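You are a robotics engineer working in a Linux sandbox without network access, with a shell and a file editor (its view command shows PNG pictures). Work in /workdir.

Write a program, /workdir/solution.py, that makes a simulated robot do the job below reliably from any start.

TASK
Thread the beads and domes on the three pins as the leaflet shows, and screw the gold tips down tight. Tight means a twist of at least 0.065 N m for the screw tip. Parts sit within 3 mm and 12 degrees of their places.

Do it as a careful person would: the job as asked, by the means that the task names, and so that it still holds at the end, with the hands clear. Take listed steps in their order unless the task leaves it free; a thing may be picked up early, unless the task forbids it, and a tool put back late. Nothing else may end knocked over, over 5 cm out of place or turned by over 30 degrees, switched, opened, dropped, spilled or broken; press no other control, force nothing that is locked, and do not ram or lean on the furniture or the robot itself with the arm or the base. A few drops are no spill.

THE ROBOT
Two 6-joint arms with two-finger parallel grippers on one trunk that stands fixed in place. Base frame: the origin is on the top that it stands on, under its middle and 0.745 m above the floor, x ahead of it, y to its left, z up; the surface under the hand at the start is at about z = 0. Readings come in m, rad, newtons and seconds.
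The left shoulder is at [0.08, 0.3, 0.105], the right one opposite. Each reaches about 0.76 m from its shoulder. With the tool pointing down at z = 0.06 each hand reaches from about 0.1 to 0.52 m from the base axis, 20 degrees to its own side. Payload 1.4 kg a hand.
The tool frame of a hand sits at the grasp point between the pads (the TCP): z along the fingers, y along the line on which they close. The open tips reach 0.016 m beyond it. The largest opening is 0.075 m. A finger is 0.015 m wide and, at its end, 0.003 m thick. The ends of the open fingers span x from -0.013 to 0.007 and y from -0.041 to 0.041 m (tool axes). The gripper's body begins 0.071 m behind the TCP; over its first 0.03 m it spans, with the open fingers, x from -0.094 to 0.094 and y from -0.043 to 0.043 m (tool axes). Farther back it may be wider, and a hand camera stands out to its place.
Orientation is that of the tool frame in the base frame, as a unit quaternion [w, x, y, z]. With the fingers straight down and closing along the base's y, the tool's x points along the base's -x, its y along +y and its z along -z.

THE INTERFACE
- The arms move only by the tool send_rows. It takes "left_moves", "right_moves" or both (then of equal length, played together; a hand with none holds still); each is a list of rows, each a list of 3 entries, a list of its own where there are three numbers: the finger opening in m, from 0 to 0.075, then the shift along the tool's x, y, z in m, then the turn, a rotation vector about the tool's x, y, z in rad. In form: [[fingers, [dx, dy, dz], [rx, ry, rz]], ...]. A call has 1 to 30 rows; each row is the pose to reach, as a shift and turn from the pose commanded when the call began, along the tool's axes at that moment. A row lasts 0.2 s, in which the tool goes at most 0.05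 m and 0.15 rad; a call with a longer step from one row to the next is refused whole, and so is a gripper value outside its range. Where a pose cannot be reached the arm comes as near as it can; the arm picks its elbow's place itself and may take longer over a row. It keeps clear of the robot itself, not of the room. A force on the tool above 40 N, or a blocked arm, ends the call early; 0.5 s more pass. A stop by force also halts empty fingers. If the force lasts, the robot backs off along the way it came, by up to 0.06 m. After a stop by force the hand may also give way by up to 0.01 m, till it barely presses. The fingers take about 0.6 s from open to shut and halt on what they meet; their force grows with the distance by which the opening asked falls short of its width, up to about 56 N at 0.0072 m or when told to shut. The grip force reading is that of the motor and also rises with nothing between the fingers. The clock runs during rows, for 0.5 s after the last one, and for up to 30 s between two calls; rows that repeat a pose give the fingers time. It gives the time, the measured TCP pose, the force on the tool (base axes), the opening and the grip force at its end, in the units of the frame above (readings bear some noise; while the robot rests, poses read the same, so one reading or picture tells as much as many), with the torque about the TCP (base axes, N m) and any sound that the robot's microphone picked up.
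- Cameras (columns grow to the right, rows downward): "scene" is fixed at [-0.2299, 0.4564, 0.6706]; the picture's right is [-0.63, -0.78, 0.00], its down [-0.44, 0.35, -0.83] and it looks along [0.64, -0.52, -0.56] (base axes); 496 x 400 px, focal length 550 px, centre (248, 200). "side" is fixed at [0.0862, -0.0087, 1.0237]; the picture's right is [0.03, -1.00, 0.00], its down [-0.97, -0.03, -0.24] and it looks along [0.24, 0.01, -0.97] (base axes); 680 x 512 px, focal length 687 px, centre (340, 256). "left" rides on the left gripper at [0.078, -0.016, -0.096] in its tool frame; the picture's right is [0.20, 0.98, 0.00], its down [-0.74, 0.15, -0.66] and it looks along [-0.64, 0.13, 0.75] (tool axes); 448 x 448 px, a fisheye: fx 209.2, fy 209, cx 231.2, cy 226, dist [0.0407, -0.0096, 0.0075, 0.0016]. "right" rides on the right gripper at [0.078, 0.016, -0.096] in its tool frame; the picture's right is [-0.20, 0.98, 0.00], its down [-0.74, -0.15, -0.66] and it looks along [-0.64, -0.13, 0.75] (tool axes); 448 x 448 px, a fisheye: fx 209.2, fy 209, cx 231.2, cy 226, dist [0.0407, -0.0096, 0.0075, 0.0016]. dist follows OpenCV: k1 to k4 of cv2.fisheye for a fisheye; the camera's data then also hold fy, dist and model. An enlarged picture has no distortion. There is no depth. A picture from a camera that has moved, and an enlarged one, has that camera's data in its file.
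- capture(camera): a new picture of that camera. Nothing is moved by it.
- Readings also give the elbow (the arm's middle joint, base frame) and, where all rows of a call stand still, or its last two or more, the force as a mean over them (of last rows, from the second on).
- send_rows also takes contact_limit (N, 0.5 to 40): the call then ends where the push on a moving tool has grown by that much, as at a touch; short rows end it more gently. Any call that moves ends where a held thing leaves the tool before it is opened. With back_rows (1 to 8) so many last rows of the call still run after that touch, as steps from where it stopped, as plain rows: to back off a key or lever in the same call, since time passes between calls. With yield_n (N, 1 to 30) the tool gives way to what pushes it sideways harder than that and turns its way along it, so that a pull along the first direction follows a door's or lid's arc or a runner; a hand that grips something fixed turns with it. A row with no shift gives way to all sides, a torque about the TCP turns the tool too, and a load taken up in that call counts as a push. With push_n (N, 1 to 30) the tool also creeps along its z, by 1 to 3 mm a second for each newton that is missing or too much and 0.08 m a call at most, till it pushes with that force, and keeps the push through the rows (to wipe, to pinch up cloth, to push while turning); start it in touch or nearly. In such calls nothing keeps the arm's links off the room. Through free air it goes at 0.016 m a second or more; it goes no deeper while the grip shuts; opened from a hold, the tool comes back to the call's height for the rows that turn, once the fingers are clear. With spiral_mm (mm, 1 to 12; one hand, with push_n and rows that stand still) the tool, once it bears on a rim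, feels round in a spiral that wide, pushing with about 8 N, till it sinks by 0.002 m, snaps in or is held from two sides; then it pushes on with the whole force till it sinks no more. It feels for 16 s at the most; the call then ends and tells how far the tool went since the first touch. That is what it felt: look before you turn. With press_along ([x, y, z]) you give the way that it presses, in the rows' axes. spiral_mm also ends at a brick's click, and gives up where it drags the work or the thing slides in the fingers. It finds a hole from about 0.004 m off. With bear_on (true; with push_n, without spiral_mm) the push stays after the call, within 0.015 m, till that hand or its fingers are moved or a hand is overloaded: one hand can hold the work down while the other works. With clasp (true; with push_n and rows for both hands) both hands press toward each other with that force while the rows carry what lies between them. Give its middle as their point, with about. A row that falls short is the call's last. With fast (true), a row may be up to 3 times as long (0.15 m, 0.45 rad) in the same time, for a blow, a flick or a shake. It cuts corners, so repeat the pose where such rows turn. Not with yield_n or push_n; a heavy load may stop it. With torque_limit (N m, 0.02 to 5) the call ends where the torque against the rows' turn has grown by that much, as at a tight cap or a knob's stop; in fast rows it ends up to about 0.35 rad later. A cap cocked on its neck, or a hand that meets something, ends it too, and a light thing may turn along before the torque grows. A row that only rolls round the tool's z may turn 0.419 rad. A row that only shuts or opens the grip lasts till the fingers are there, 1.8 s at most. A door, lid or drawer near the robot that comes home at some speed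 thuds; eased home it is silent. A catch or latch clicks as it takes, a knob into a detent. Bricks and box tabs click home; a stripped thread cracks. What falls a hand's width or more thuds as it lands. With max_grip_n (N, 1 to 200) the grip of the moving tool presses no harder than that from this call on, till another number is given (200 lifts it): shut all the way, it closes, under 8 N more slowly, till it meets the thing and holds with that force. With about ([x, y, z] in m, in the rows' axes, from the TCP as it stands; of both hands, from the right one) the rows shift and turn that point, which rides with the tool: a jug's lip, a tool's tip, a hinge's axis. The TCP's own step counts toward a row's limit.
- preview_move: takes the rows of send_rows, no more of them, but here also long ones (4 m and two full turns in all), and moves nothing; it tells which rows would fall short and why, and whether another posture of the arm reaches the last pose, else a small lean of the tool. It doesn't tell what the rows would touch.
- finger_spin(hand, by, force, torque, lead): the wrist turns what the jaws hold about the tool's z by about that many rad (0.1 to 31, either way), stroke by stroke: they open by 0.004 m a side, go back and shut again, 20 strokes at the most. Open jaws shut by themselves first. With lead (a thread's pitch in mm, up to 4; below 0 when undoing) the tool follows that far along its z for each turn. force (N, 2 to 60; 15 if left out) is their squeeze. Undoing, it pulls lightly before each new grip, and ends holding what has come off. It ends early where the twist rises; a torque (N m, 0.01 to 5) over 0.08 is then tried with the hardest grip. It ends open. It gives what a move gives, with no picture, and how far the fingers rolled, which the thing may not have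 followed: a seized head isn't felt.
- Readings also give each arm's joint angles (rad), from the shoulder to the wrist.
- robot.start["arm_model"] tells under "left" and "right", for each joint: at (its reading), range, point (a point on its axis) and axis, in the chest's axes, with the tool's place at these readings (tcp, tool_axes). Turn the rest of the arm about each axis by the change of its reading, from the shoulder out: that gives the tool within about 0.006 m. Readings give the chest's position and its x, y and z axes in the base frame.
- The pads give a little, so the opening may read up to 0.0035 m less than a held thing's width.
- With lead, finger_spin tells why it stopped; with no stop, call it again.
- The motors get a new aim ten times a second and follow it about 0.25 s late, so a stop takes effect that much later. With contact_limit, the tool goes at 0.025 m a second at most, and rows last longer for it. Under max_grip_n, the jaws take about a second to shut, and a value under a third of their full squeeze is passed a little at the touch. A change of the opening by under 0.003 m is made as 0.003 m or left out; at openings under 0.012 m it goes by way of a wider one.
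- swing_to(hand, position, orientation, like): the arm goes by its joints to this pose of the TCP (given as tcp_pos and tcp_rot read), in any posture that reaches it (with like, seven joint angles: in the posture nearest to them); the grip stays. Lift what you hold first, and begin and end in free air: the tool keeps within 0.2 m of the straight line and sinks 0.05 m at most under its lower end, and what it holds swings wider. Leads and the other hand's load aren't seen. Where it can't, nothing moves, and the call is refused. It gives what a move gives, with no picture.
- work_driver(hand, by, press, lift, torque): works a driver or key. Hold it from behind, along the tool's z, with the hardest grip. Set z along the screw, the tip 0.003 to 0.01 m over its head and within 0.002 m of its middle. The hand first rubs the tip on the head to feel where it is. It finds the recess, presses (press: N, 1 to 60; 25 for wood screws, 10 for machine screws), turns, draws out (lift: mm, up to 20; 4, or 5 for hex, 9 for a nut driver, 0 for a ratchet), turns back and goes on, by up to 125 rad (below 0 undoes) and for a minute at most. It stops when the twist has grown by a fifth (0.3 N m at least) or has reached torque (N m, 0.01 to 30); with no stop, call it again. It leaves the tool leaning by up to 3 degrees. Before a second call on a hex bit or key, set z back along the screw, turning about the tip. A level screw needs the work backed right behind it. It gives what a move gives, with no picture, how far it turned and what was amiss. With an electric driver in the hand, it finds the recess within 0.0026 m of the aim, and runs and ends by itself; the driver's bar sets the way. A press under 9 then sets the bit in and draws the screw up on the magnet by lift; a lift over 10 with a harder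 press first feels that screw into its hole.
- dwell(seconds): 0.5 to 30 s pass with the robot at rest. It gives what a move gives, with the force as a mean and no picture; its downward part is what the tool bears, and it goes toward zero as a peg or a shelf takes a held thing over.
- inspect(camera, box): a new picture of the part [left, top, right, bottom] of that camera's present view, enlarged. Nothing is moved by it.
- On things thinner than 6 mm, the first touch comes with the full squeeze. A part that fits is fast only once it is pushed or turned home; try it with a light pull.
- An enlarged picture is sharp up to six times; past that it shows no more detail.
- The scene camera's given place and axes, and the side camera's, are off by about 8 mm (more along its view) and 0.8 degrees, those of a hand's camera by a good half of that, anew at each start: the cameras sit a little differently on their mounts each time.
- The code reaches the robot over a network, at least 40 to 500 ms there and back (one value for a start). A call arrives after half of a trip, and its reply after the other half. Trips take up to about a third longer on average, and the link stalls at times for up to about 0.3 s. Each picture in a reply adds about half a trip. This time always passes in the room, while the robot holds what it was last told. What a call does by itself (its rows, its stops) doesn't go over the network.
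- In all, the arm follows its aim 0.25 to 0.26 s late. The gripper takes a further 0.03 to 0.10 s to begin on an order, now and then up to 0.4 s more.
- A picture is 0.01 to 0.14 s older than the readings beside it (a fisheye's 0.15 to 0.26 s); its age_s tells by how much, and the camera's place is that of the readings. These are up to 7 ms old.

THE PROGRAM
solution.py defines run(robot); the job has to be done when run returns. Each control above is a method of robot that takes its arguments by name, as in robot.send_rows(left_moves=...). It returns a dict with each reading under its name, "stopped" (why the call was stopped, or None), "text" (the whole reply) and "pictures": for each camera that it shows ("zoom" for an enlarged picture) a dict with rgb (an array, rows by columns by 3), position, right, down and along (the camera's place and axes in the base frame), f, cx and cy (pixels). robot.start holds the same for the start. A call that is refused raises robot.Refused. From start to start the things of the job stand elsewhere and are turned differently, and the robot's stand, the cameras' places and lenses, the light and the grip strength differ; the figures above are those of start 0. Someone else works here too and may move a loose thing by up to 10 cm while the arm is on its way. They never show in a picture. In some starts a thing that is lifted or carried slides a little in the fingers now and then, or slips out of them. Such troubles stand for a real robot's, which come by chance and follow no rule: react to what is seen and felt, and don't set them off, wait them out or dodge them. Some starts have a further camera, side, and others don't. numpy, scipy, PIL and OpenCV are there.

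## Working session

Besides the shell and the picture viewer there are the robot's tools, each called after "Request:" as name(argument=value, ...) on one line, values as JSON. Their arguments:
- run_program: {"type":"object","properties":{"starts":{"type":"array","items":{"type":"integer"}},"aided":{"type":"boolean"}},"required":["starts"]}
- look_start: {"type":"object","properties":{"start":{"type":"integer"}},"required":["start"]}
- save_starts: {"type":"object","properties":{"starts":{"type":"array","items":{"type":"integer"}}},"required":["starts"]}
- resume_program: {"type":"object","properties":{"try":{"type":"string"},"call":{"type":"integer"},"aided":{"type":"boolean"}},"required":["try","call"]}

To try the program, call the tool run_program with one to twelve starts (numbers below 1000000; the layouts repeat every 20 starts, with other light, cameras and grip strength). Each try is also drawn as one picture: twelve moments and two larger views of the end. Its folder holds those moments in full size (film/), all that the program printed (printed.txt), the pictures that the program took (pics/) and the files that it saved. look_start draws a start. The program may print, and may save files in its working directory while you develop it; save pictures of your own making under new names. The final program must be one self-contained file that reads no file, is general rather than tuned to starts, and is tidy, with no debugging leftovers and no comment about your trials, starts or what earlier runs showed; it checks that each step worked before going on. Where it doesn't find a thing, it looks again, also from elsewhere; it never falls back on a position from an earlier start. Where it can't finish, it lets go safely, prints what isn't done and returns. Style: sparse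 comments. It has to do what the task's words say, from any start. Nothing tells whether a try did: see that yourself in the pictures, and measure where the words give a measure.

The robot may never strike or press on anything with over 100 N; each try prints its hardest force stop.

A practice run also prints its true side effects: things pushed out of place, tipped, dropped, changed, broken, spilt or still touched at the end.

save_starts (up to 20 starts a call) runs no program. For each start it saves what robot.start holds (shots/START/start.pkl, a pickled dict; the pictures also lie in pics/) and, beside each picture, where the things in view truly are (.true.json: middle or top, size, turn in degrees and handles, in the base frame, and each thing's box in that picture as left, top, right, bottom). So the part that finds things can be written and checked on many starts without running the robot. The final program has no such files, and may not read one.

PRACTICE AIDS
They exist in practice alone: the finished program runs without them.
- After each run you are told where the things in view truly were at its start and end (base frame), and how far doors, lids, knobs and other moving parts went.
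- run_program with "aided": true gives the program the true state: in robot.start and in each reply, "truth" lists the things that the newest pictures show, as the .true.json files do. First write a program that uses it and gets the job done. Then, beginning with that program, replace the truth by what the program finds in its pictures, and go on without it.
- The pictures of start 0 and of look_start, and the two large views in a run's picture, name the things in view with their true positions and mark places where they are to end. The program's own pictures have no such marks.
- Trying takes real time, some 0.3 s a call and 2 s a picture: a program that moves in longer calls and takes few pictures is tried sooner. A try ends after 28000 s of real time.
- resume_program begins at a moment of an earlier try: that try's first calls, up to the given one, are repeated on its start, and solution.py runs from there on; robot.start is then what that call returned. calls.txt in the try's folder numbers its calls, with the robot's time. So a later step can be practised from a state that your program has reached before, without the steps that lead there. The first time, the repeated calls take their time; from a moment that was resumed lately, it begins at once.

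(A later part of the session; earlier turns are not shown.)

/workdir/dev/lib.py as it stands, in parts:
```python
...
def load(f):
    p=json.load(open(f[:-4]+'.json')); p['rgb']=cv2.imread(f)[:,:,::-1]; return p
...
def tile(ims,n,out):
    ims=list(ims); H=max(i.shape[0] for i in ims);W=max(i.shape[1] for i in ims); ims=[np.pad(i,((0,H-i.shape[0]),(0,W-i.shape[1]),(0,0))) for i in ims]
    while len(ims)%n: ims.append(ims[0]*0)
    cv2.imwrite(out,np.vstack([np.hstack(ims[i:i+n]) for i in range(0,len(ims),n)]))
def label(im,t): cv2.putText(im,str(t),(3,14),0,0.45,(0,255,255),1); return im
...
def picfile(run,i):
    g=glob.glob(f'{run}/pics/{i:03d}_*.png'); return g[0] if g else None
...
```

```bash
cd /workdir; cat src/e_hand.py
```

```text
class Trouble(Exception):
    """A step did not work."""


class Stopped(Trouble):
    """The robot ended a move early."""


# Per joint, in rad: friction while sliding, the jolt that frees it, sag under gravity, half the backlash.
DRAG = np.array([8, 18, 15, 13, 11, 9]) * 1e-3
JOLT = np.array([14, 31, 29, 23, 17, 15]) * 1e-3
SAG = np.array([0, -3, -4, 0, 0, 0]) * 1e-3
PLAY = np.array([3.5, 0, 0, 0, 2, 1.2]) * 1e-3
PINCH = np.array([-1, 0, 10.5]) * MM


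def tool_pose(point, heading, tilt):
    """The tool with its pinch at point, leaning towards heading."""
    R = rot(UP * heading) @ rot([0, np.pi - tilt, 0])
    return pose(R, point - R @ PINCH)


def between(A, B, pace):
    w, a, b = rotvec(A[:3, :3].T @ B[:3, :3]), apply(A, PINCH), apply(B, PINCH)
    n = int(np.ceil(max(np.linalg.norm(b - a) / pace, np.linalg.norm(w) / 0.125, 1)))
    return [pose(A[:3, :3] @ rot(w * s), a + s * (b - a)) @ pose(t=-PINCH) for s in np.arange(1, n + 1) / n]


class Arm:
    """One soft arm, led past its friction and backlash."""

    def __init__(self, robot, side):
        self.robot, self.side, self.chain = robot, side, Chain(robot.start, side)
        self.q = self.link = self.chain.at
        self.drag, self.sag, self.jolt = DRAG.copy(), SAG.copy(), np.array([JOLT, JOLT])
        self.note(robot.start)
        self.aim, self.opening, self.in_step = self.read, min(self.width, 0.075), False

    def note(self, reply):
        w, x, y, z = reply[f'{self.side}_tcp_rot']
        self.read = pose(Rot.from_quat([x, y, z, w]).as_matrix(), reply[f'{self.side}_tcp_pos'])
        self.angles = list(reply[f'{self.side}_joint angles'])
        self.q = self.chain.inverse(self.read, np.array(self.angles)[TURNING])
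        self.link = np.clip(self.link, self.q - PLAY, self.q + PLAY)
        self.width, self.torque = reply[f'{self.side}_grip_width'], reply[f'{self.side}_wrist_torque']

    def swing(self, T):
        """An absolute move, after which the commanded pose is known exactly."""
        x, y, z, w = Rot.from_matrix(T[:3, :3]).as_quat().tolist()
        self.note(self.robot.swing_to(hand=self.side, position=T[:3, 3].tolist(), orientation=[w, x, y, z],
                                      like=self.angles))
        self.aim, self.in_step = T, True

    def settle(self):
        """A stop leaves the commanded pose unknown: command the present one."""
        if not self.in_step:
            with suppress(self.robot.Refused):
                self.swing(self.chain.forward(self.q + self.sag)[0])

    def send(self, poses, then_open=None, **options):
        rows = []
        for T in poses:
            last = rows[-1][1] if rows else self.aim
            D = inv(last) @ T
            fits = np.linalg.norm(D[:3, 3]) < 0.049 and np.linalg.norm(rotvec(D[:3, :3])) < 0.148
            rows += [(self.opening, row) for row in ([T] if fits else between(last, T, 0.04))]
        if then_open is not None:
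            self.opening = then_open
            rows.append((then_open, poses[-1]))
        for i in range(0, len(rows), 30):
            steps = [(opening, inv(self.aim) @ T) for opening, T in rows[i:i + 30]]
            moves = [[float(opening), D[:3, 3].tolist(), rotvec(D[:3, :3]).tolist()] for opening, D in steps]
            reply = self.robot.send_rows(**{f'{self.side}_moves': moves}, **options)
            self.note(reply)
            self.aim = rows[i:i + 30][-1][1]
            self.in_step &= 'out of reach' not in reply['text']
            if reply['stopped']:
                self.aim, self.in_step = self.read, False
                raise Stopped(str(reply['stopped']))

    def drive(self, joints, **options):
        self.send([self.chain.forward(q)[0] for q in np.clip(joints, self.chain.low, self.chain.high)], **options)

    def follow(self, goals, pace, **options):
        """Straight lines through these joint angles. Plain moves also teach the friction."""
        rows, q, mark, turn, way = [], self.link, self.link, self.link, np.zeros(6)
        for goal in goals:
            for T in between(self.chain.forward(q)[0], self.chain.forward(goal)[0], pace):
                q = self.chain.inverse(T, q)
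                moves = np.abs(q - mark) > 1.5e-3
                new = np.where(moves, np.sign(q - mark), way)
                turn, mark, way = np.where(new != way, mark, turn), np.where(moves, q, mark), new
                rows.append(np.where(way == 0, self.q, q + way * (PLAY + self.drag)) + self.sag)
        self.link = self.link - way
        self.drive(rows + rows[-1:] * 4, **options)
        if not options:
            miss = np.clip(q + way * PLAY - self.q, -0.01, 0.01) * (np.abs(q - turn) > 0.03)
            self.sag = np.clip(self.sag + 0.15 * miss, SAG - 0.6 * DRAG, SAG + 0.6 * DRAG)
            self.drag = np.clip(self.drag + 0.2 * way * miss, 0.3 * DRAG, 2 * DRAG)

    def trim(self, shift, tolerance, tries=7):
        """Shift the pinch a little by jolting shoulder and wrist, while friction holds the other joints."""
        joints, J, start = [1, 3, 4], self.chain.forward(self.q)[1], apply(self.read, PINCH)
        J = (J[:3] + np.cross(J[3:].T, self.read[:3, :3] @ PINCH).T)[:, joints]
        spread, play = np.eye(6)[joints], PLAY[joints]
        motor, link = np.zeros(3), (self.link - self.q)[joints]
        goal, close = link + np.linalg.solve(J, shift), [1.5 * MM, tolerance, tolerance] / np.linalg.norm(J, axis=0)
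        for _ in range(tries):
            way = np.sign(goal - link) * (np.abs(goal - link) > close)
            if not way.any():
                return
            need, side = np.abs(way) * (goal + way * play - motor), ((way > 0).astype(int), joints)
            rest = self.q + self.sag + need @ spread
            self.drive([rest + way * self.jolt[side] @ spread] + [rest + 0.4 * way * self.drag[joints] @ spread] * 2)
            moved = np.linalg.solve(J, apply(self.read, PINCH) - start) - motor
            motor += moved
            link = np.clip(link, motor - play, motor + play)
            self.jolt[side] += np.clip(0.7 * way * (0.8 * need - moved), -3e-3, 2e-3)
            self.jolt = np.clip(self.jolt, 0.4 * JOLT, 2 * JOLT)

    def grip(self, opening, force=None):
        self.drive([self.q + self.sag], then_open=opening, **({'max_grip_n': force} if force else {}))


class Kit:
    """Where the kit stands, and what stands where in it."""

    def __init__(self):
        self.T, self.yaw, self.slid = None, None, np.zeros(3)
        self.waiting = list(POSTS)
        self.stacks = {pin: [] for pin in PINS}

    def put(self, in_base, in_kit):
        """Place the kit from a tool's pose in both frames. A fresh yaw from a fixed camera is truer than the tool's."""
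        R = rot(UP * (yaw_of(in_base @ inv(in_kit)) if self.yaw is None else self.yaw))
        self.T, self.yaw = pose(R, (in_base[:3, 3] - R @ in_kit[:3, 3]) * [1, 1, 0]), None

    def top(self, pin):
        return PINS[pin] + self.slid

    def seat(self, pin, count=None):
        return np.r_[self.top(pin)[:2], BAR_TOP + sum(HEIGHT[kind] for kind in self.stacks[pin][:count])]

    def parts(self):
        return self.waiting + [(kind, self.seat(pin, i)) for pin in PINS for i, kind in enumerate(self.stacks[pin])]

    def beside(self, sign):
        """Where a hand waits, in the base frame."""
        return np.array([0.28, sign * max(0.31, sign * self.T[1, 3] + 0.27), 0.2])

    def remove(self, part):
        self.waiting = [other for other in self.waiting if other is not part]

    def clearance(self, P, spare=None):
        """How far these points stay from everything but what stands on the axis through spare."""
        things = [(*foot[:2], RADIUS[kind], foot[2] + HEIGHT[kind]) for kind, foot in self.parts()]
        things = np.array(things + [(*self.top(pin)[:2], PIN_R, PINS[pin][2]) for pin in PINS])
        if spare is not None:
            things = things[np.linalg.norm(things[:, :2] - spare[:2], axis=1) > 5 * MM]
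        things = np.r_[things, [(0, y * MM, 28 * MM, BAR_TOP) for y in range(-50, 51, 25)]]
        beside = np.linalg.norm(P[:, None, :2] - things[:, :2], axis=-1) - things[:, 2]
        return np.hypot(np.maximum(beside, 0), np.maximum(P[:, 2:] - things[:, 3], 0)).min()


BODY = np.array([(x, y, -61) for x in range(-98, 99, 7) for y in range(-49, 50, 7)]) * MM
CAMERA = np.array([88, 0, -106]) * MM


def hand_cloud(opening):
    s = np.linspace(0, 1, 8)[:, None, None]
    return np.concatenate([BODY] + [(f[:8] + s * (f[4:] - f[:8])).reshape(-1, 3) for f in fingers(opening, FINGER)])


class Hand(Arm):
    """An arm that tells from its camera where it truly is. Poses are in the kit's frame."""

    def __init__(self, robot, side, kit):
        super().__init__(robot, side)
        self.kit, self.errors, self.held, self.sign = kit, [], None, 1 if side == 'left' else -1
        self.lens = View(robot.start['pictures'][side])
        self.grey = median_grey(self.lens)
        self.mount = self.drawn_mount = inv(self.lens.read) @ self.read

    def picture(self, points=None, margin=8):
        """With the arm at rest: the whole view, or that part enlarged which shows these points (camera frame)."""
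        for _ in range(4):
            view = self.snap(points, margin)
            if np.linalg.norm((view.read @ self.drawn_mount - self.read)[:3, 3]) < 1.5 * MM:
                break
            self.note(self.robot.dwell(seconds=0.5))
        return view

    def snap(self, points, margin):
        if points is None:
            return View(self.robot.capture(camera=self.side)['pictures'][self.side])
        uv = self.lens.project(points)
        half = np.clip(np.ptp(uv, axis=0).max() / 2 + margin, 36, 130)
        u, v = np.clip((uv.min(0) + uv.max(0)) / 2, half, self.lens.size - half)
        box = [int(u) - int(half), int(v) - int(half), int(u) + int(half), int(v) + int(half)]
        return View(self.robot.inspect(camera=self.side, box=box)['pictures']['zoom'])

    def calibrate(self):
        """See once where the fingers truly are in the camera."""
        if self.mount is self.drawn_mount:
            view = self.picture(apply(self.mount, np.concatenate(fingers(self.width))), 25)
            fit = find_fingers(view, self.mount, self.width)
            if fit.share > 0.6:
                self.mount = fit.T
        return self.mount is not self.drawn_mount

    def nearest(self, q):
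        """How far off the nearest posture is that was seen, and there the true less the read joint angles."""
        seen = [(np.linalg.norm(q - at) + 0.01 * min(age, 10), error) for age, (at, error) in enumerate(self.errors)]
        return min(seen, key=lambda s: s[0], default=(np.inf, np.zeros(6)))

    def error(self, q):
        return self.nearest(q)[1]

    def tool(self):
        return inv(self.kit.T) @ self.chain.forward(self.link + self.error(self.link))[0]

    def expected(self):
        return self.mount @ inv(self.tool())

    def pinch(self):
        return apply(self.tool(), PINCH)

    def part(self):
        return self.tool() @ self.held[1]

    def joints(self, T):
        q = self.chain.inverse(self.kit.T @ T)
        return q - self.error(q - self.error(q))

    def go(self, *goals, pace=0.035, **options):
        self.follow([self.joints(T) for T in goals], pace, **options)

    def shift(self, by, tolerance):
        self.trim(self.read[:3, :3] @ self.tool()[:3, :3].T @ by, tolerance)

    def sink(self, depth):
        """Go down from the shoulder alone: at the height of the pins that is all but a straight line."""
        turn = -depth / self.chain.forward(self.q)[1][2, 1]
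        n = int(np.ceil(depth / (3 * MM)))
        self.drive([self.q + self.sag + np.eye(6)[1] * (self.drag[1] + turn * min(k / n, 1)) for k in range(1, n + 6)])

    def fall_line(self, point):
        """Where a point goes for each unit that it sinks."""
        arm = point - apply(inv(self.kit.T), np.r_[self.chain.points[0][:2], self.chain.points[1][2]])
        return np.r_[arm[:2] * arm[2] / (arm[:2] @ arm[:2]), -1]

    def outward(self, point):
        return (point - apply(inv(self.kit.T), self.chain.points[0])) * [1, 1, 0]

    def bearing(self, point):
        return np.arctan2(*self.outward(point)[1::-1])

    def slack(self, T):
        """How far the joints stay from their ends at this pose; negative out of reach."""
        q = self.chain.inverse(self.kit.T @ T)
        if np.linalg.norm(self.chain.forward(q)[0] - self.kit.T @ T) > 1e-3:
            return -1.0
        q = q - self.error(q)
        return np.minimum(q - self.chain.low, self.chain.high - q).min()

    def reaches(self, T, margin):
        camera = apply(self.kit.T @ T, CAMERA)[:2]
        clear = min(np.linalg.norm(camera), np.linalg.norm(camera - self.chain.points[0][:2])) > 0.11
        clear &= self.sign * ((self.kit.T @ T)[1, 3] - self.kit.beside(-self.sign)[1]) > 0.19
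        return clear and self.slack(T) > margin

    def over(self, T, height):
        """The pose moved to this height, and leaning outward if the wrist needs that."""
        point = np.r_[apply(T, PINCH)[:2], height]
        axis = unit(np.cross(self.outward(point), UP))
        raised = {lean: pose(rot(axis * lean) @ T[:3, :3], point) @ pose(t=-PINCH) for lean in np.arange(0, 0.8, 0.05)}
        return raised[max(raised, key=lambda lean: min(self.slack(raised[lean]), 0.06) - 0.1 * lean)]

    def route(self, start, goal):
        """Up, across and down, no higher than what stands in between demands."""
        cloud = hand_cloud(max(self.width, self.opening))
        if self.held:
            cloud = np.r_[cloud, apply(self.held[1], CLOUDS[self.held[0]][::6])]
        lowest = max(apply(start, PINCH)[2], apply(goal, PINCH)[2])
        for height in np.arange(lowest, max(lowest, 0.19) + 0.01, 0.02):
            ends = [pose(t=UP * (height - apply(T, PINCH)[2])) @ T for T in (start, goal)]
            if min(self.kit.clearance(apply(T, cloud)) for T in between(*ends, 0.015)) > 11 * MM:
                break
        return [self.over(start, height), self.over(goal, height), goal]

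    def travel(self, goal):
        self.go(*self.route(self.tool(), goal))

    def rise(self, height, pace=0.012):
        if self.pinch()[2] < height:
            self.go(self.over(self.tool(), height), pace=pace)

    def release(self, opening):
        self.grip(opening)
        self.held = None
        self.settle()

    def unscreened(self, view, T, edges):
        """Those edges that neither the fingers nor the held part cover."""
        P, n, names = edges
        screen = np.zeros(view.rgb.shape[:2], np.uint8)
        for cloud in fingers(self.width, FINGER) + ([apply(self.held[1], CLOUDS[self.held[0]])] if self.held else []):
            outline = np.clip(view.project(apply(self.mount, cloud)), -5000, 5000)
            cv2.fillConvexPoly(screen, cv2.convexHull(outline.astype(np.int32)), 1)
        u, v = np.clip(np.rint(view.project(apply(T, P))), 0, view.size - 1).astype(int).T
        ok = cv2.dilate(screen, np.ones((7, 7)))[v, u] == 0
        return P[ok], n[ok], names[ok]

    def edges(self, view):
        return lambda T: self.unscreened(view, T, kit_edges(view, T, self.kit))

    def adopt(self, fit):
        tool = inv(fit.T) @ self.mount
        distance, error = self.nearest(self.link)
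        if self.kit.T is None or np.linalg.norm((tool - self.tool())[:2, 3]) > (15 + 20 * distance) * MM:
            self.kit.put(self.chain.forward(self.link + error)[0], tool)
        self.errors.insert(0, (self.link, self.chain.inverse(self.kit.T @ tool, self.link) - self.link))
        self.kit.slid[1] += fit.slid

    def survey(self):
        view, guesses = self.picture(), []
        if self.kit.T is not None:
            guesses = [self.expected() @ pose(t=(x, y, 0)) for x in (-0.02, 0, 0.02) for y in (-0.02, 0, 0.02)]
        fit = find_kit(view, self.edges(view), self.grey, self.kit.parts(), guesses)
        if fit:
            self.adopt(fit)
        return fit is not None

    def look(self, points=None, doubt=0.12):
        """Take the hand's true pose from a picture of the kit, enlarged around these points."""
        view = self.picture(None if points is None else apply(self.expected(), points))
        fit = fit_kit(view, self.expected(), self.edges(view), self.grey, doubt)
        if fit.share < 0.6 and self.survey():
            fit = max(fit, fit_kit(view, self.expected(), self.edges(view), self.grey, 0.015), key=lambda f: f.count)
        if fit.share < 0.45 or fit.count < 60:
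            raise Trouble(f'the {self.side} hand has lost sight of the kit')
        self.adopt(fit)
        return view

    def sees(self, kind, foot):
        """Whether such a part stands upright at this place."""
        view = self.picture(apply(self.expected(), CLOUDS[kind] + foot), 50)

        def edges(T):
            e = Edges(view, T)
            e.hull(CLOUDS[kind] + foot, 2, kind, lambda P: P[:, 2] > foot[2] + 2 * MM)
            return self.unscreened(view, T, e.arrays())

        fit = Fit(view, self.expected(), edges, None, foot, [1e-5] * 3 + [0.5 * MM] * 3, (5, 2), score=any_change,
                  floor=0.045)
        return fit.share > 0.52 and np.linalg.norm(offset(self.expected(), fit.T, foot)[3:]) < 2 * MM

    def carries(self):
        return self.held is not None and self.width > RADIUS[self.held[0]]

    def check_held(self, view=None, reach=6 * MM):
        """See how the part lies between the fingers."""
        kind, held = self.held
        if not self.carries():
            raise Trouble(f'the {NAMES[kind]} has slipped out of the {self.side} hand')
        view = view or self.picture(apply(self.mount @ held, CLOUDS[kind]), 14)
        fit = find_held(view, self.mount, self.width, kind, held, reach)
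        if fit.share < 0.45:
            raise Trouble(f'the {NAMES[kind]} is not seen in the {self.side} hand')
        self.held = kind, inv(self.mount) @ fit.T

    def holding(self, foot, heading):
        """The tool's pose that has the held part upright on foot."""
        axis = self.held[1][:3, 2]
        side = unit(np.cross(axis, [-1, 0, 0]))
        R = rot(UP * heading) @ np.array([np.cross(side, axis), side, axis])
        return pose(R, foot - R @ self.held[1][:3, 3])
```

```bash
cd /workdir; cat src/f_job.py
```

```text
# ---------------------------------------------------------------- the job
LEAFLET = [('spacer', 'left'), ('spacer', 'right'), ('red', 'right'), ('red', 'left'), ('green', 'left'),
           ('green', 'right'), ('tip', 'right'), ('tip', 'left'), ('spacer', 'middle'), ('yellow', 'middle'),
           ('pearl', 'middle'), ('red', 'middle'), ('spacer', 'middle'), ('pink', 'middle'), ('tip', 'middle')]
GRIP_AT = {k: v * MM for k, v in dict(spacer=4.5, red=8.7, yellow=8.7, pearl=6.7, green=12.5, pink=15.5, tip=9).items()}
TURN_AT, LOOSE = 11.5 * MM, 22 * MM
THREAD, SNUGS = 6 * 2 * np.pi, (0.8, 0.95, 1.1)  # rad
HOLD, SQUEEZE = 20, 40  # N
STOP_AT, TIGHT = 0.11, 0.085  # N m, above the twist of a tip that runs freely
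LOOKOUTS = [(0.25, 0.2, -0.5, 0.3), (0.3, 0.15, -0.7, 0.4), (0.24, 0.27, -0.2, 0.3)]
PROBES = np.array([(0, 0, 0), (0.8, 0, 0), (-0.8, 0, 0), (1.7, 0, 0), (0, 0.9, 0), (0, -0.9, 0), (-1.7, 0, 0)]) * MM


class Plan:
    """How one hand can bring a part to a pin: the tool's tilt, its headings, and for a tip the stroke."""

    def __init__(self, hand, part, pin):
        self.hand, self.part, self.pin, self.cost = hand, part, pin, np.inf
        self.turned, self.twists, self.lead = 0.0, [], np.zeros(3)
        kind, foot = part
        top, up = hand.kit.top(pin), UP * GRIP_AT[kind]
        for self.tilt in np.arange(0.3 if kind == 'tip' else 0.4, 0.75, 0.075):
            self.take = self.heading(foot + up, 40 * MM, 2 * RADIUS[kind] + 20 * MM)
            if self.take is None:
                continue
            self.put = self.heading(top + up - UP * 8 * MM, 28 * MM, 2 * RADIUS[kind] + 10 * MM)
            if self.put is None:
                continue
            if kind == 'tip':
                self.first, self.last = self.farthest(1), self.farthest(-1)
                if self.first - self.last < 1.15 or self.put - self.last < 0.55:
                    continue
            ways = top - foot, hand.outward(top), 0.6 * hand.outward(foot)
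            self.cost = self.tilt + np.linalg.norm(ways, axis=1).sum()
            self.cost += 0.1 * abs(self.take - hand.bearing(foot)) + 0.3 * (foot[1] * PINS[pin][1] < 0)
            self.cost += 0.4 / (self.first - self.last) if kind == 'tip' else 0
            return

    def free(self, point, heading, opening, margin=0.09):
        T = tool_pose(point, heading, self.tilt)
        return self.hand.kit.clearance(apply(T, hand_cloud(opening)), point) > 5 * MM and self.hand.reaches(T, margin)

    def heading(self, point, above, opening):
        for turn in sorted(np.arange(-6, 7) * 0.25, key=lambda a: abs(a - 0.1 * self.hand.sign)):
            heading = self.hand.bearing(point) + turn
            if self.free(point + UP * above, heading, opening) and self.free(point, heading, opening):
                return heading
        return None

    def farthest(self, way):
        point, heading = self.hand.kit.seat(self.pin) + UP * TURN_AT, self.put
        while abs(heading - self.put) < 1.35 and self.free(point, heading + 0.1 * way, LOOSE, 0.06):
            heading += 0.1 * way
        return heading


class Job:
    """Each stage of a step checks its own work and gives the stage that comes next."""

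    def __init__(self, robot):
        self.robot, self.kit, self.plan = robot, Kit(), None
        self.hands = [Hand(robot, side, self.kit) for side in ('left', 'right')]

    def begin(self):
        for camera in ('scene', 'side'):
            if self.kit.yaw is None and camera in self.robot.start['pictures']:
                view = View(self.robot.start['pictures'][camera])
                fit = find_kit(view, lambda T: kit_edges(view, T, self.kit), median_grey(view), self.kit.parts())
                self.kit.yaw = yaw_of(view.read @ fit.T) if fit else None
        for hand in self.hands:
            hand.swing(tool_pose(np.array([0.30, 0.3 * hand.sign, 0.22]), -0.2 * hand.sign, 0.35))
            hand.opening = 0.035
            self.search(hand)

    def search(self, hand):
        for x, y, heading, tilt in LOOKOUTS:
            lookout = tool_pose(np.array([x, y * hand.sign, 0.22]), heading * hand.sign, tilt)
            hand.follow([hand.chain.inverse(lookout)], 0.035)
            if hand.calibrate() and hand.survey():
                return self.park(hand)
        raise Trouble(f'the {hand.side} hand does not find the kit')

    def park(self, hand):
        point = apply(inv(self.kit.T), self.kit.beside(hand.sign))
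        hand.travel(tool_pose(point, hand.bearing(point), 0.3))
        hand.settle()

    def back_off(self, hand):
        if not hand.carries():
            hand.release(hand.opening or hand.width + 10 * MM)
        hand.rise(min(hand.pinch()[2] + 35 * MM, 0.19), pace=0.005)
        self.park(hand)

    def choose(self, kind, pin):
        plans = [Plan(hand, part, pin) for part in self.kit.waiting if part[0] == kind for hand in self.hands]
        plan = min(plans, key=lambda p: p.cost, default=None)
        if plan is None or plan.cost == np.inf:
            raise Trouble(f'no {NAMES[kind]} is within reach')
        if self.plan and self.plan.hand is not plan.hand:
            self.park(self.plan.hand)
            # A stop of one arm also resets the pose commanded to the other.
            plan.hand.in_step = False
        plan.hand.settle()
        return plan

    def finds(self, hand, kind, foot):
        """Whether the part shows at this place, from here or else from either side."""
        here = hand.tool()
        hand.look()
        if hand.sees(kind, foot):
            return True
        for turn in (0.6, -0.6):
            turned = tool_pose(apply(here, PINCH) + UP * 10 * MM, hand.bearing(foot) + turn, 0.4)
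            hand.go(*hand.route(hand.tool(), turned)[:2])
            hand.look()
            if hand.sees(kind, foot):
                hand.travel(here)
                hand.look()
                return True
        return False

    def centre(self, hand, point, heading, tolerance):
        """Bring the pinch to a point; tolerance is along the pads, across them and in height. Gives the first miss."""
        misses = []
        while len(misses) < 6:
            hand.look(doubt=0.06)
            misses.append(hand.pinch() - point)
            if np.all(np.abs(rot(-UP * heading) @ misses[-1]) < np.array(tolerance) * MM):
                return misses[0]
            if np.linalg.norm(misses[-1]) > (12 if len(misses) == 1 else 6) * MM:
                break
            hand.shift(-misses[-1], 0.7 * MM)
        raise Trouble(f'the {hand.side} hand does not settle on its aim')

    def pick(self, plan):
        hand, (kind, foot) = plan.hand, plan.part
        point = foot + UP * GRIP_AT[kind]
        hand.opening = 2 * RADIUS[kind] + 20 * MM
        hand.travel(tool_pose(point + UP * 40 * MM, plan.take, plan.tilt))
        if not self.finds(hand, kind, foot):
            raise Trouble(f'the {NAMES[kind]} is not on its post')
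        hand.go(tool_pose(point + UP * MM, plan.take, plan.tilt), pace=0.01)
        self.centre(hand, point, plan.take, (1.5, 1.2, 2))
        hand.grip(0, HOLD)
        if abs(hand.width - 2 * RADIUS[kind] + MM) > 2.5 * MM:
            raise Trouble(f'the fingers did not close on the {NAMES[kind]}')
        hand.look(doubt=0.03)
        self.kit.remove(plan.part)
        hand.held = kind, inv(hand.tool()) @ pose(rot(UP * plan.take), foot)
        return self.thread

    def gap(self, hand, pin):
        """The held part's foot from the pin's end, both seen in one close view."""
        under = np.r_[self.kit.top(pin)[:2], 20 * MM]
        hand.check_held(hand.look(np.r_[apply(hand.part(), CLOUDS[hand.held[0]]), [under]], 0.03))
        return hand.part()[:3, 3] - self.kit.top(pin)

    def align(self, hand, pin, heading, bias):
        """Bring the held part to where it will sink onto the pin. Gives its height over the pin's end."""
        near, fall = False, hand.fall_line(self.kit.top(pin))
        for _ in range(10):
            if not near:
                hand.go(hand.holding(self.kit.top(pin) + bias + UP * 6 * MM, heading), pace=0.005)
            gap = self.gap(hand, pin) - bias
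            near = np.hypot(*hand.part()[:2, 2]) < 0.07 and np.hypot(*gap[:2]) < 8 * MM
            if near and np.linalg.norm(gap + gap[2] * fall) < 0.7 * MM and gap[2] < 8 * MM:
                return gap[2]
            if near:
                hand.shift(-gap - np.clip(gap[2], 3 * MM, 6 * MM) * fall, 0.35 * MM)
        raise Trouble(f'the {hand.side} hand does not settle over the {pin} pin')

    def thread(self, plan):
        hand, pin, (kind, foot), sign = plan.hand, plan.pin, plan.part, 0
        hand.rise(foot[2] + GRIP_AT[kind] + 30 * MM, pace=0.005)
        hand.check_held()
        hand.travel(hand.holding(self.kit.top(pin) + UP * 20 * MM, plan.put))
        for aside in PROBES:
            hand.look()
            hand.sink(self.align(hand, pin, plan.put, sign * rot(UP * plan.put) @ aside) + 9 * MM)
            gap = self.gap(hand, pin)
            if gap[2] > -(3.5 if kind == 'tip' else 5) * MM:
                hand.sink(8 * MM)
                gap = self.gap(hand, pin)
            if gap[2] < -2.9 * MM and np.hypot(*gap[:2]) < 2.5 * MM:
                return self.screw if kind == 'tip' else self.leave
            # The foot rests on the pin's end: if it seems high there, it truly is farther out than it seems.
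            sign = sign or (-1 if gap[2] > -0.9 * MM else 1)
            hand.rise(hand.pinch()[2] - gap[2] + 18 * MM, pace=0.005)
        raise Trouble(f'the {NAMES[kind]} does not go on the {pin} pin')

    def turn(self, plan, goal, **limit):
        """Turn the gripped tip, note its twist and let go. True if the twist stopped the hand."""
        hand, before, stopped = plan.hand, plan.hand.read, False
        hand.held = None
        try:
            hand.go(goal, **limit)
        except Stopped as stop:
            if 'torque' not in str(stop):
                raise
            stopped = True
        plan.turned += yaw_of(before @ inv(hand.read))
        plan.twists.append(hand.torque[2])
        hand.release(LOOSE)
        return stopped

    def stroke(self, plan, last, **limit):
        hand, point = plan.hand, self.kit.seat(plan.pin) + UP * TURN_AT
        hand.go(tool_pose(point + plan.lead, plan.first, plan.tilt))
        plan.lead = np.clip(plan.lead - 0.4 * self.centre(hand, point, plan.first, (2.5, 2.2, 2.5)), -4 * MM, 4 * MM)
        hand.grip(0, SQUEEZE)
        if hand.width < 10 * MM:
            raise Trouble(f'the fingers did not close on the tip on the {plan.pin} pin')
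        aside = rot(UP * (last - plan.first)) @ (hand.pinch() - point)
        return self.turn(plan, tool_pose(point + aside - UP * MM, last, plan.tilt), **limit)

    def screw(self, plan):
        hand, pin, stopped = plan.hand, plan.pin, False
        if hand.held:
            foot = np.r_[self.kit.top(pin)[:2], hand.part()[2, 3] - 2 * MM]
            self.turn(plan, hand.holding(foot, plan.last), torque_limit=STOP_AT)
        else:
            hand.opening, around = LOOSE, tool_pose(self.kit.seat(pin) + UP * TURN_AT, plan.put, plan.tilt)
            hand.travel(hand.over(around, self.kit.seat(pin)[2] + 45 * MM))
            hand.look()
            hand.go(around, pace=0.01)
        hand.look()
        while plan.turned < 1.6 * THREAD:
            if not stopped and plan.turned < 1.15 * THREAD:
                stopped = self.stroke(plan, plan.last, torque_limit=STOP_AT)
                continue
            # A stop draws the tip back a little, so the twist is made and measured in a short stroke that runs out.
            stopped = self.stroke(plan, plan.first - SNUGS[len(plan.twists) % len(SNUGS)])
            if plan.turned > 0.9 * THREAD and plan.twists[-1] - np.median(plan.twists[:9]) > TIGHT:
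                return self.leave
        print(f'Not done: the tip on the {pin} pin does not get tight.')
        return self.leave

    def leave(self, plan):
        hand, pin, kind = plan.hand, plan.pin, plan.part[0]
        hand.release(2 * RADIUS[kind] + 12 * MM)
        hand.rise(max(self.kit.top(pin)[2], self.kit.seat(pin)[2] + HEIGHT[kind]) + 25 * MM)
        if not self.finds(hand, kind, self.kit.seat(pin)):
            raise Trouble(f'the {NAMES[kind]} does not sit in its place on the {pin} pin')
        return None

    def trace(self, plan):
        """Look for a part that has left the fingers, on its pin and on its post."""
        hand, pin, (kind, foot) = plan.hand, plan.pin, plan.part
        hand.opening = 2 * RADIUS[kind] + 20 * MM
        hand.travel(hand.over(tool_pose(self.kit.top(pin), plan.put, plan.tilt), PINS[pin][2] + 40 * MM))
        lifts = (3 * MM, 0) if kind == 'tip' else (0,)
        if any(self.finds(hand, kind, self.kit.seat(pin) + UP * lift) for lift in lifts):
            return self.screw if kind == 'tip' else None
        hand.travel(tool_pose(foot + UP * 50 * MM, plan.take, plan.tilt))
        if not self.finds(hand, kind, foot):
            raise Trouble(f'the {NAMES[kind]} is neither on its pin nor on its post')
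        self.kit.waiting.append(plan.part)
        return self.pick

    def step(self, kind, pin):
        plan = self.plan = self.choose(kind, pin)
        stage, retries = self.pick, 4
        while stage:
            try:
                stage = stage(plan)
            except Trouble:
                if not retries:
                    raise
                retries -= 1
                self.back_off(plan.hand)
                self.search(plan.hand)
                if stage in (self.thread, self.leave):
                    stage = self.thread if plan.hand.held else self.trace
        self.kit.stacks[pin].append(kind)

    def put_back(self, plan):
        hand, foot = plan.hand, plan.part[1]
        hand.travel(hand.holding(foot + UP * 30 * MM, plan.take))
        with suppress(Trouble):
            hand.look()
            above = hand.holding(foot + UP * 12 * MM, plan.take)
            hand.go(above, pace=0.005)
            self.centre(hand, apply(above, PINCH), plan.take, (1.2, 1.2, 3))
        with suppress(Stopped):
            hand.go(hand.holding(foot + UP * 2 * MM, plan.take), pace=0.004)
        hand.held = None

    def finish(self):
        if self.plan:
            self.back_off(self.plan.hand)
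            if self.plan.hand.held:
                self.put_back(self.plan)
                self.back_off(self.plan.hand)


def run(robot):
    job, todo = Job(robot), list(LEAFLET)
    try:
        job.begin()
        while todo:
            job.step(*todo[0])
            todo.pop(0)
    except (Trouble, robot.Refused) as trouble:
        print(f'Gave up: {trouble}. Not done:', ', '.join(f'{NAMES[kind]} on the {pin} pin' for kind, pin in todo))
    try:
        job.finish()
    except (Trouble, robot.Refused) as trouble:
        print(f'The hands are not clear: {trouble}')
```

View /workdir/runs/027_start657939/film.png

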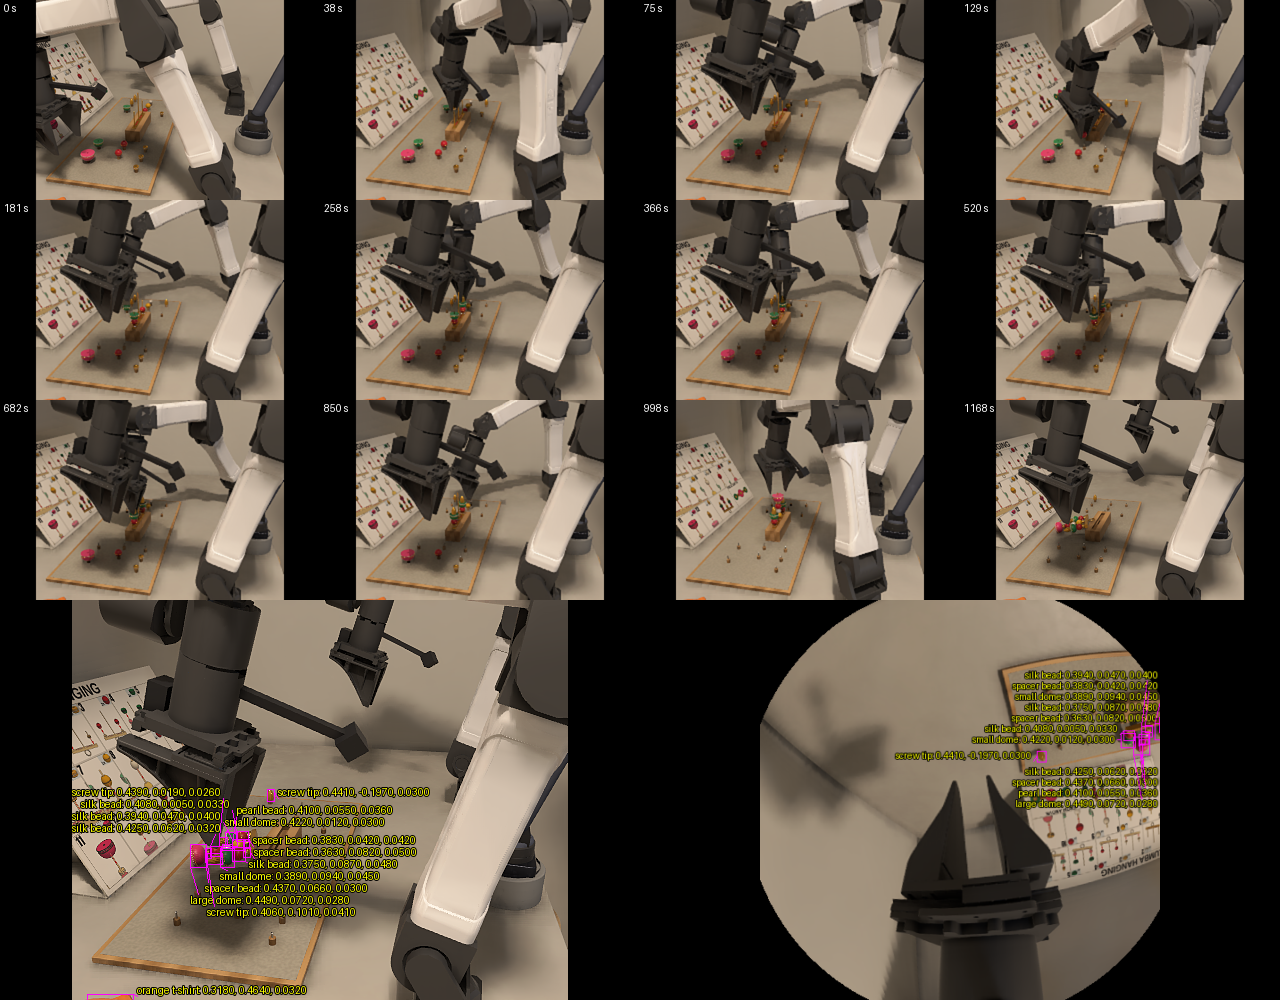

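```bash
cd /workdir; tail -75 runs/027_start657939/calls.txt | cut -c1-220; cat dev/show.py; ls runs/027_start657939/pics/*.png | tail -30
```

```text
579 1033.1 s send_rows
580 1033.2 s inspect
581 1035.7 s send_rows
582 1035.8 s capture
583 1037.8 s send_rows
584 1038.0 s inspect
585 1038.2 s capture
586 1041.0 s send_rows
587 1042.2 s send_rows
588 1043.5 s send_rows
589 1044.7 s send_rows
590 1045.9 s send_rows
591 1047.2 s send_rows
592 1048.4 s send_rows
593 1048.6 s inspect
594 1048.9 s capture
595 1053.2 s send_rows
596 1057.2 s send_rows
597 1059.6 s send_rows
598 1059.7 s capture
599 1064.0 s send_rows
600 1064.1 s inspect
601 1068.1 s send_rows
602 1068.2 s capture
603 1070.7 s send_rows
604 1070.8 s inspect
605 1071.1 s capture
606 1075.4 s send_rows
607 1079.4 s send_rows
608 1081.8 s send_rows
609 1082.0 s capture
610 1086.2 s send_rows
611 1086.3 s inspect
612 1090.3 s send_rows
613 1090.4 s capture
614 1092.9 s send_rows
615 1093.0 s inspect
616 1093.2 s capture
617 1097.2 s send_rows
618 1101.1 s send_rows
619 1103.5 s send_rows
620 1103.6 s capture
621 1107.8 s send_rows
622 1108.0 s inspect
623 1112.0 s send_rows
624 1112.1 s capture
625 1112.5 s capture
626 1116.2 s send_rows
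627 1116.3 s inspect
628 1116.6 s capture
629 1120.9 s send_rows
630 1124.8 s send_rows
631 1127.3 s send_rows
632 1127.4 s capture
633 1131.6 s send_rows
634 1131.7 s inspect
635 1135.7 s send_rows
636 1135.8 s capture
637 1136.2 s capture
638 1139.9 s send_rows
639 1140.0 s inspect
640 1140.3 s capture
641 1144.7 s send_rows
642 1148.6 s send_rows
643 1152.5 s send_rows
644 1152.6 s capture
645 1155.0 s send_rows
646 1155.1 s capture
647 1156.5 s send_rows
648 1157.7 s send_rows
649 1157.9 s capture
650 1160.0 s send_rows
651 1161.2 s send_rows
652 1164.3 s send_rows
653 1168.0 s send_rows
exec(open('/workdir/dev/lib.py').read())
# show.py run ncols width calls... : pictures at or just before these calls with their fits
run=sys.argv[1]; L,F,PM=openrun(run); n,w=int(sys.argv[2]),int(sys.argv[3]); ims=[]
for a in sys.argv[4:]:
    raw=a.endswith('r'); c=max(i for i in PM if i<=int(a.rstrip('r'))); v=View(load(PM[c])); k=w/v.size[0]
    im=cv2.resize(v.rgb[:,:,::-1].astype(np.uint8),None,fx=k,fy=k,interpolation=cv2.INTER_CUBIC)
    for f in F:
        if f['call']==c and 'P' in f and not raw:
            for u,h in zip(v.project(apply(f['T'],f['P'])),f['hit']): cv2.circle(im,tuple(int(x) for x in ((u+0.5)*k-0.5)*16),int(10*k),(0,255,0) if h else (255,0,255),-1,cv2.LINE_AA,4)
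    ims.append(label(im,c))
tile(ims,n,'/workdir/viz/a.png')
runs/027_start657939/pics/638_right.png
runs/027_start657939/pics/640_zoom.png
runs/027_start657939/pics/641_right.png
runs/027_start657939/pics/649_zoom.png
runs/027_start657939/pics/650_right.png
runs/027_start657939/pics/655_right.png
runs/027_start657939/pics/657_zoom.png
runs/027_start657939/pics/659_right.png
runs/027_start657939/pics/661_zoom.png
runs/027_start657939/pics/662_right.png
runs/027_start657939/pics/666_right.png
runs/027_start657939/pics/668_zoom.png
runs/027_start657939/pics/670_right.png
runs/027_start657939/pics/672_zoom.png
runs/027_start657939/pics/673_right.png
runs/027_start657939/pics/677_right.png
runs/027_start657939/pics/679_zoom.png
runs/027_start657939/pics/682_right.png
runs/027_start657939/pics/683_right.png
runs/027_start657939/pics/685_zoom.png
runs/027_start657939/pics/686_right.png
runs/027_start657939/pics/690_right.png
runs/027_start657939/pics/692_zoom.png
runs/027_start657939/pics/694_right.png
runs/027_start657939/pics/695_right.png
runs/027_start657939/pics/697_zoom.png
runs/027_start657939/pics/698_right.png
runs/027_start657939/pics/702_right.png
runs/027_start657939/pics/704_right.png
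runs/027_start657939/pics/707_right.png
```

```bash
cd /workdir; sed -n 535,582p runs/027_start657939/calls.txt | tr '\n' ';'; echo; ls runs/027_start657939/pics/*.png | tail -62 | head -34 | xargs -n1 basename | tr '\n' ' '; cat runs/027_start657939/pics/638_right.json; cat dev/lib.py
```

```text
535 974.8 s capture;536 975.1 s inspect;537 977.4 s send_rows;538 977.5 s capture;539 979.9 s send_rows;540 980.0 s capture;541 982.8 s send_rows;542 982.9 s inspect;543 986.7 s send_rows;544 986.8 s capture;545 989.1 s send_rows;546 989.2 s inspect;547 990.6 s send_rows;548 991.9 s send_rows;549 992.0 s inspect;550 993.4 s send_rows;551 993.5 s inspect;552 996.1 s send_rows;553 996.3 s inspect;554 997.7 s send_rows;555 999.5 s send_rows;556 999.7 s capture;557 1000.0 s inspect;558 1004.1 s send_rows;559 1005.0 s swing_to;560 1008.7 s send_rows;561 1009.0 s capture;562 1009.2 s inspect;563 1011.7 s send_rows;564 1011.9 s capture;565 1013.2 s send_rows;566 1014.5 s send_rows;567 1015.7 s send_rows;568 1015.8 s capture;569 1018.4 s send_rows;570 1018.5 s capture;571 1021.4 s send_rows;572 1021.5 s inspect;573 1025.5 s send_rows;574 1025.6 s capture;575 1027.9 s send_rows;576 1028.0 s inspect;577 1030.6 s send_rows;578 1030.7 s inspect;579 1033.1 s send_rows;580 1033.2 s inspect;581 1035.7 s send_rows;582 1035.8 s capture;
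570_zoom.png 572_left.png 574_left.png 576_zoom.png 578_left.png 580_zoom.png 582_zoom.png 584_zoom.png 587_left.png 588_zoom.png 590_left.png 591_zoom.png 593_left.png 595_left.png 597_zoom.png 599_left.png 601_zoom.png 604_zoom.png 606_zoom.png 608_zoom.png 612_left.png 613_zoom.png 617_right.png 618_zoom.png 620_right.png 624_right.png 626_right.png 628_zoom.png 630_right.png 632_zoom.png 634_zoom.png 636_zoom.png 638_right.png 640_zoom.png {"position": [0.2639, -0.063, 0.2293], "right": [-0.6303, 0.7724, 0.0792], "down": [0.4435, 0.2745, 0.8532], "along": [0.6372, 0.5729, -0.5155], "f": 209.2, "cx": 231.2, "cy": 226.0, "fy": 209.0, "dist": [0.0407, -0.0096, 0.0075, 0.0016], "model": "fisheye", "age_s": 0.176}import sys,json,glob,pickle,os
import numpy as np, cv2
np.set_printoptions(precision=2,suppress=True,linewidth=220)
for f in sorted(glob.glob('/workdir/src/[a-z]_*.py')): exec(open(f).read())
def load(f):
    p=json.load(open(f[:-4]+'.json')); p['rgb']=cv2.imread(f)[:,:,::-1]; return p
def draw(view,fit,k=2,T=None):
    im=cv2.resize(view.rgb[:,:,::-1].astype(np.uint8),None,fx=k,fy=k,interpolation=cv2.INTER_CUBIC)
    if hasattr(fit,'P'):
        uv=view.project(apply(fit.T,fit.P))
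        for u,h in zip(uv,fit.hit): cv2.circle(im,tuple(int(x) for x in ((u+0.5)*k-0.5)*16),int(8*k),(0,255,0) if h else (255,0,255),-1,cv2.LINE_AA,4)
    return im
def tile(ims,n,out):
    ims=list(ims); H=max(i.shape[0] for i in ims);W=max(i.shape[1] for i in ims); ims=[np.pad(i,((0,H-i.shape[0]),(0,W-i.shape[1]),(0,0))) for i in ims]
    while len(ims)%n: ims.append(ims[0]*0)
    cv2.imwrite(out,np.vstack([np.hstack(ims[i:i+n]) for i in range(0,len(ims),n)]))
def label(im,t): cv2.putText(im,str(t),(3,14),0,0.45,(0,255,255),1); return im
def quat2R(q): return Rot.from_quat([q[1],q[2],q[3],q[0]]).as_matrix()
def picfile(run,i):
    g=glob.glob(f'{run}/pics/{i:03d}_*.png'); return g[0] if g else None
def greyof(v,T):
    g=np.array([[x,y,FELT] for x in np.linspace(-.09,.14,12) for y in np.linspace(-.26,.26,24)]); uv=v.project(apply(T,g)); uv=uv[v.shows(uv)]
    return np.median(chroma(v.colours(uv[None])[0]),0)
def picmap(run,L):
    fs=sorted([f for f in glob.glob(f'{run}/pics/*.png') if not os.path.basename(f).startswith('000_')],key=lambda f:int(os.path.basename(f).split('_')[0]))
    idx=[i for i,l in enumerate(L) if i>0 and l[0] in('capture','inspect')]
    return dict(zip(idx,fs))
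def openrun(run):
    L=pickle.load(open(run+'/log.pkl','rb')); F=pickle.load(open(run+'/fits.pkl','rb')); return L,F,picmap(run,L)
class O:
    def __init__(s,d): s.__dict__.update(d)
```

```bash
cd /workdir; cat > dev/raw.py <<'E'
exec(open('/workdir/dev/lib.py').read())
run=sys.argv[1]; n,w=int(sys.argv[2]),int(sys.argv[3]); ims=[]
for a in sys.argv[4:]:
    im=cv2.imread(picfile(run,int(a))); k=w/im.shape[1]
    ims.append(label(cv2.resize(im,None,fx=k,fy=k,interpolation=cv2.INTER_AREA),a))
tile(ims,n,'/workdir/viz/a.png')
E
rm -f viz/a.png; python3 dev/raw.py runs/027_start657939 4 400 617 620 626 628 630 632 634 636 638 640 641 649
```

```text
(no output)
```

View /workdir/viz/a.png

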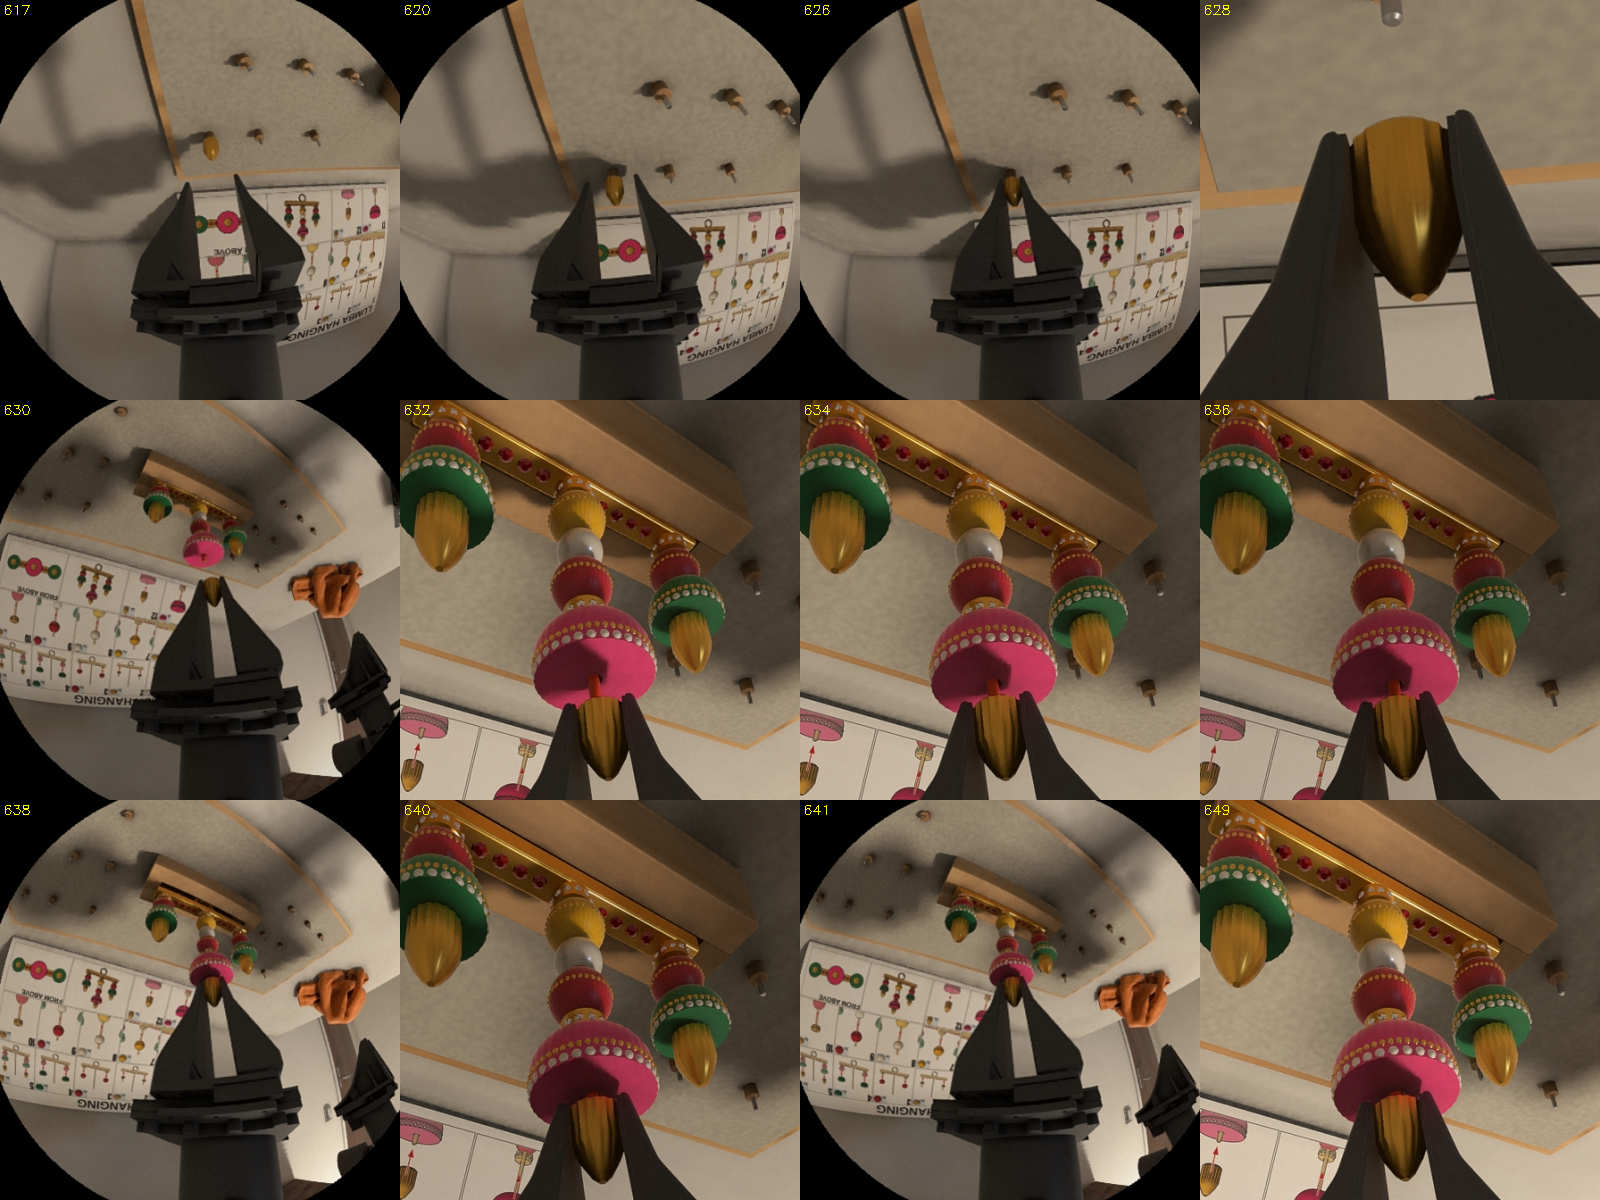

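```bash
cd /workdir; rm -f viz/a.png; python3 dev/raw.py runs/027_start657939 4 400 650 655 657 659 661 662 666 670 672 673 677 682; cp viz/a.png viz/b.png; python3 - <<'E'
exec(open('/workdir/dev/lib.py').read())
run='runs/027_start657939'; ims=[]
for a in (632,634,636,640):
    im=cv2.imread(picfile(run,a)); h,w=im.shape[:2]; print(a,im.shape,{k:v for k,v in json.load(open(picfile(run,a)[:-4]+'.json')).items() if k in('position','along')})
    im=im[int(.5*h):,int(.25*w):int(.75*w)]
    ims.append(label(cv2.resize(im,(600,600),interpolation=cv2.INTER_CUBIC),a))
tile(ims,2,'/workdir/viz/a.png')
E
```

```text
632 (448, 448, 3) {'position': [0.263, -0.062, 0.2167], 'along': [0.6382, 0.5858, -0.4997]}
634 (448, 448, 3) {'position': [0.2629, -0.0608, 0.2148], 'along': [0.6358, 0.5824, -0.5067]}
636 (448, 448, 3) {'position': [0.2631, -0.0605, 0.2146], 'along': [0.6361, 0.5818, -0.507]}
640 (448, 448, 3) {'position': [0.2637, -0.0619, 0.2194], 'along': [0.6319, 0.5772, -0.5172]}
```

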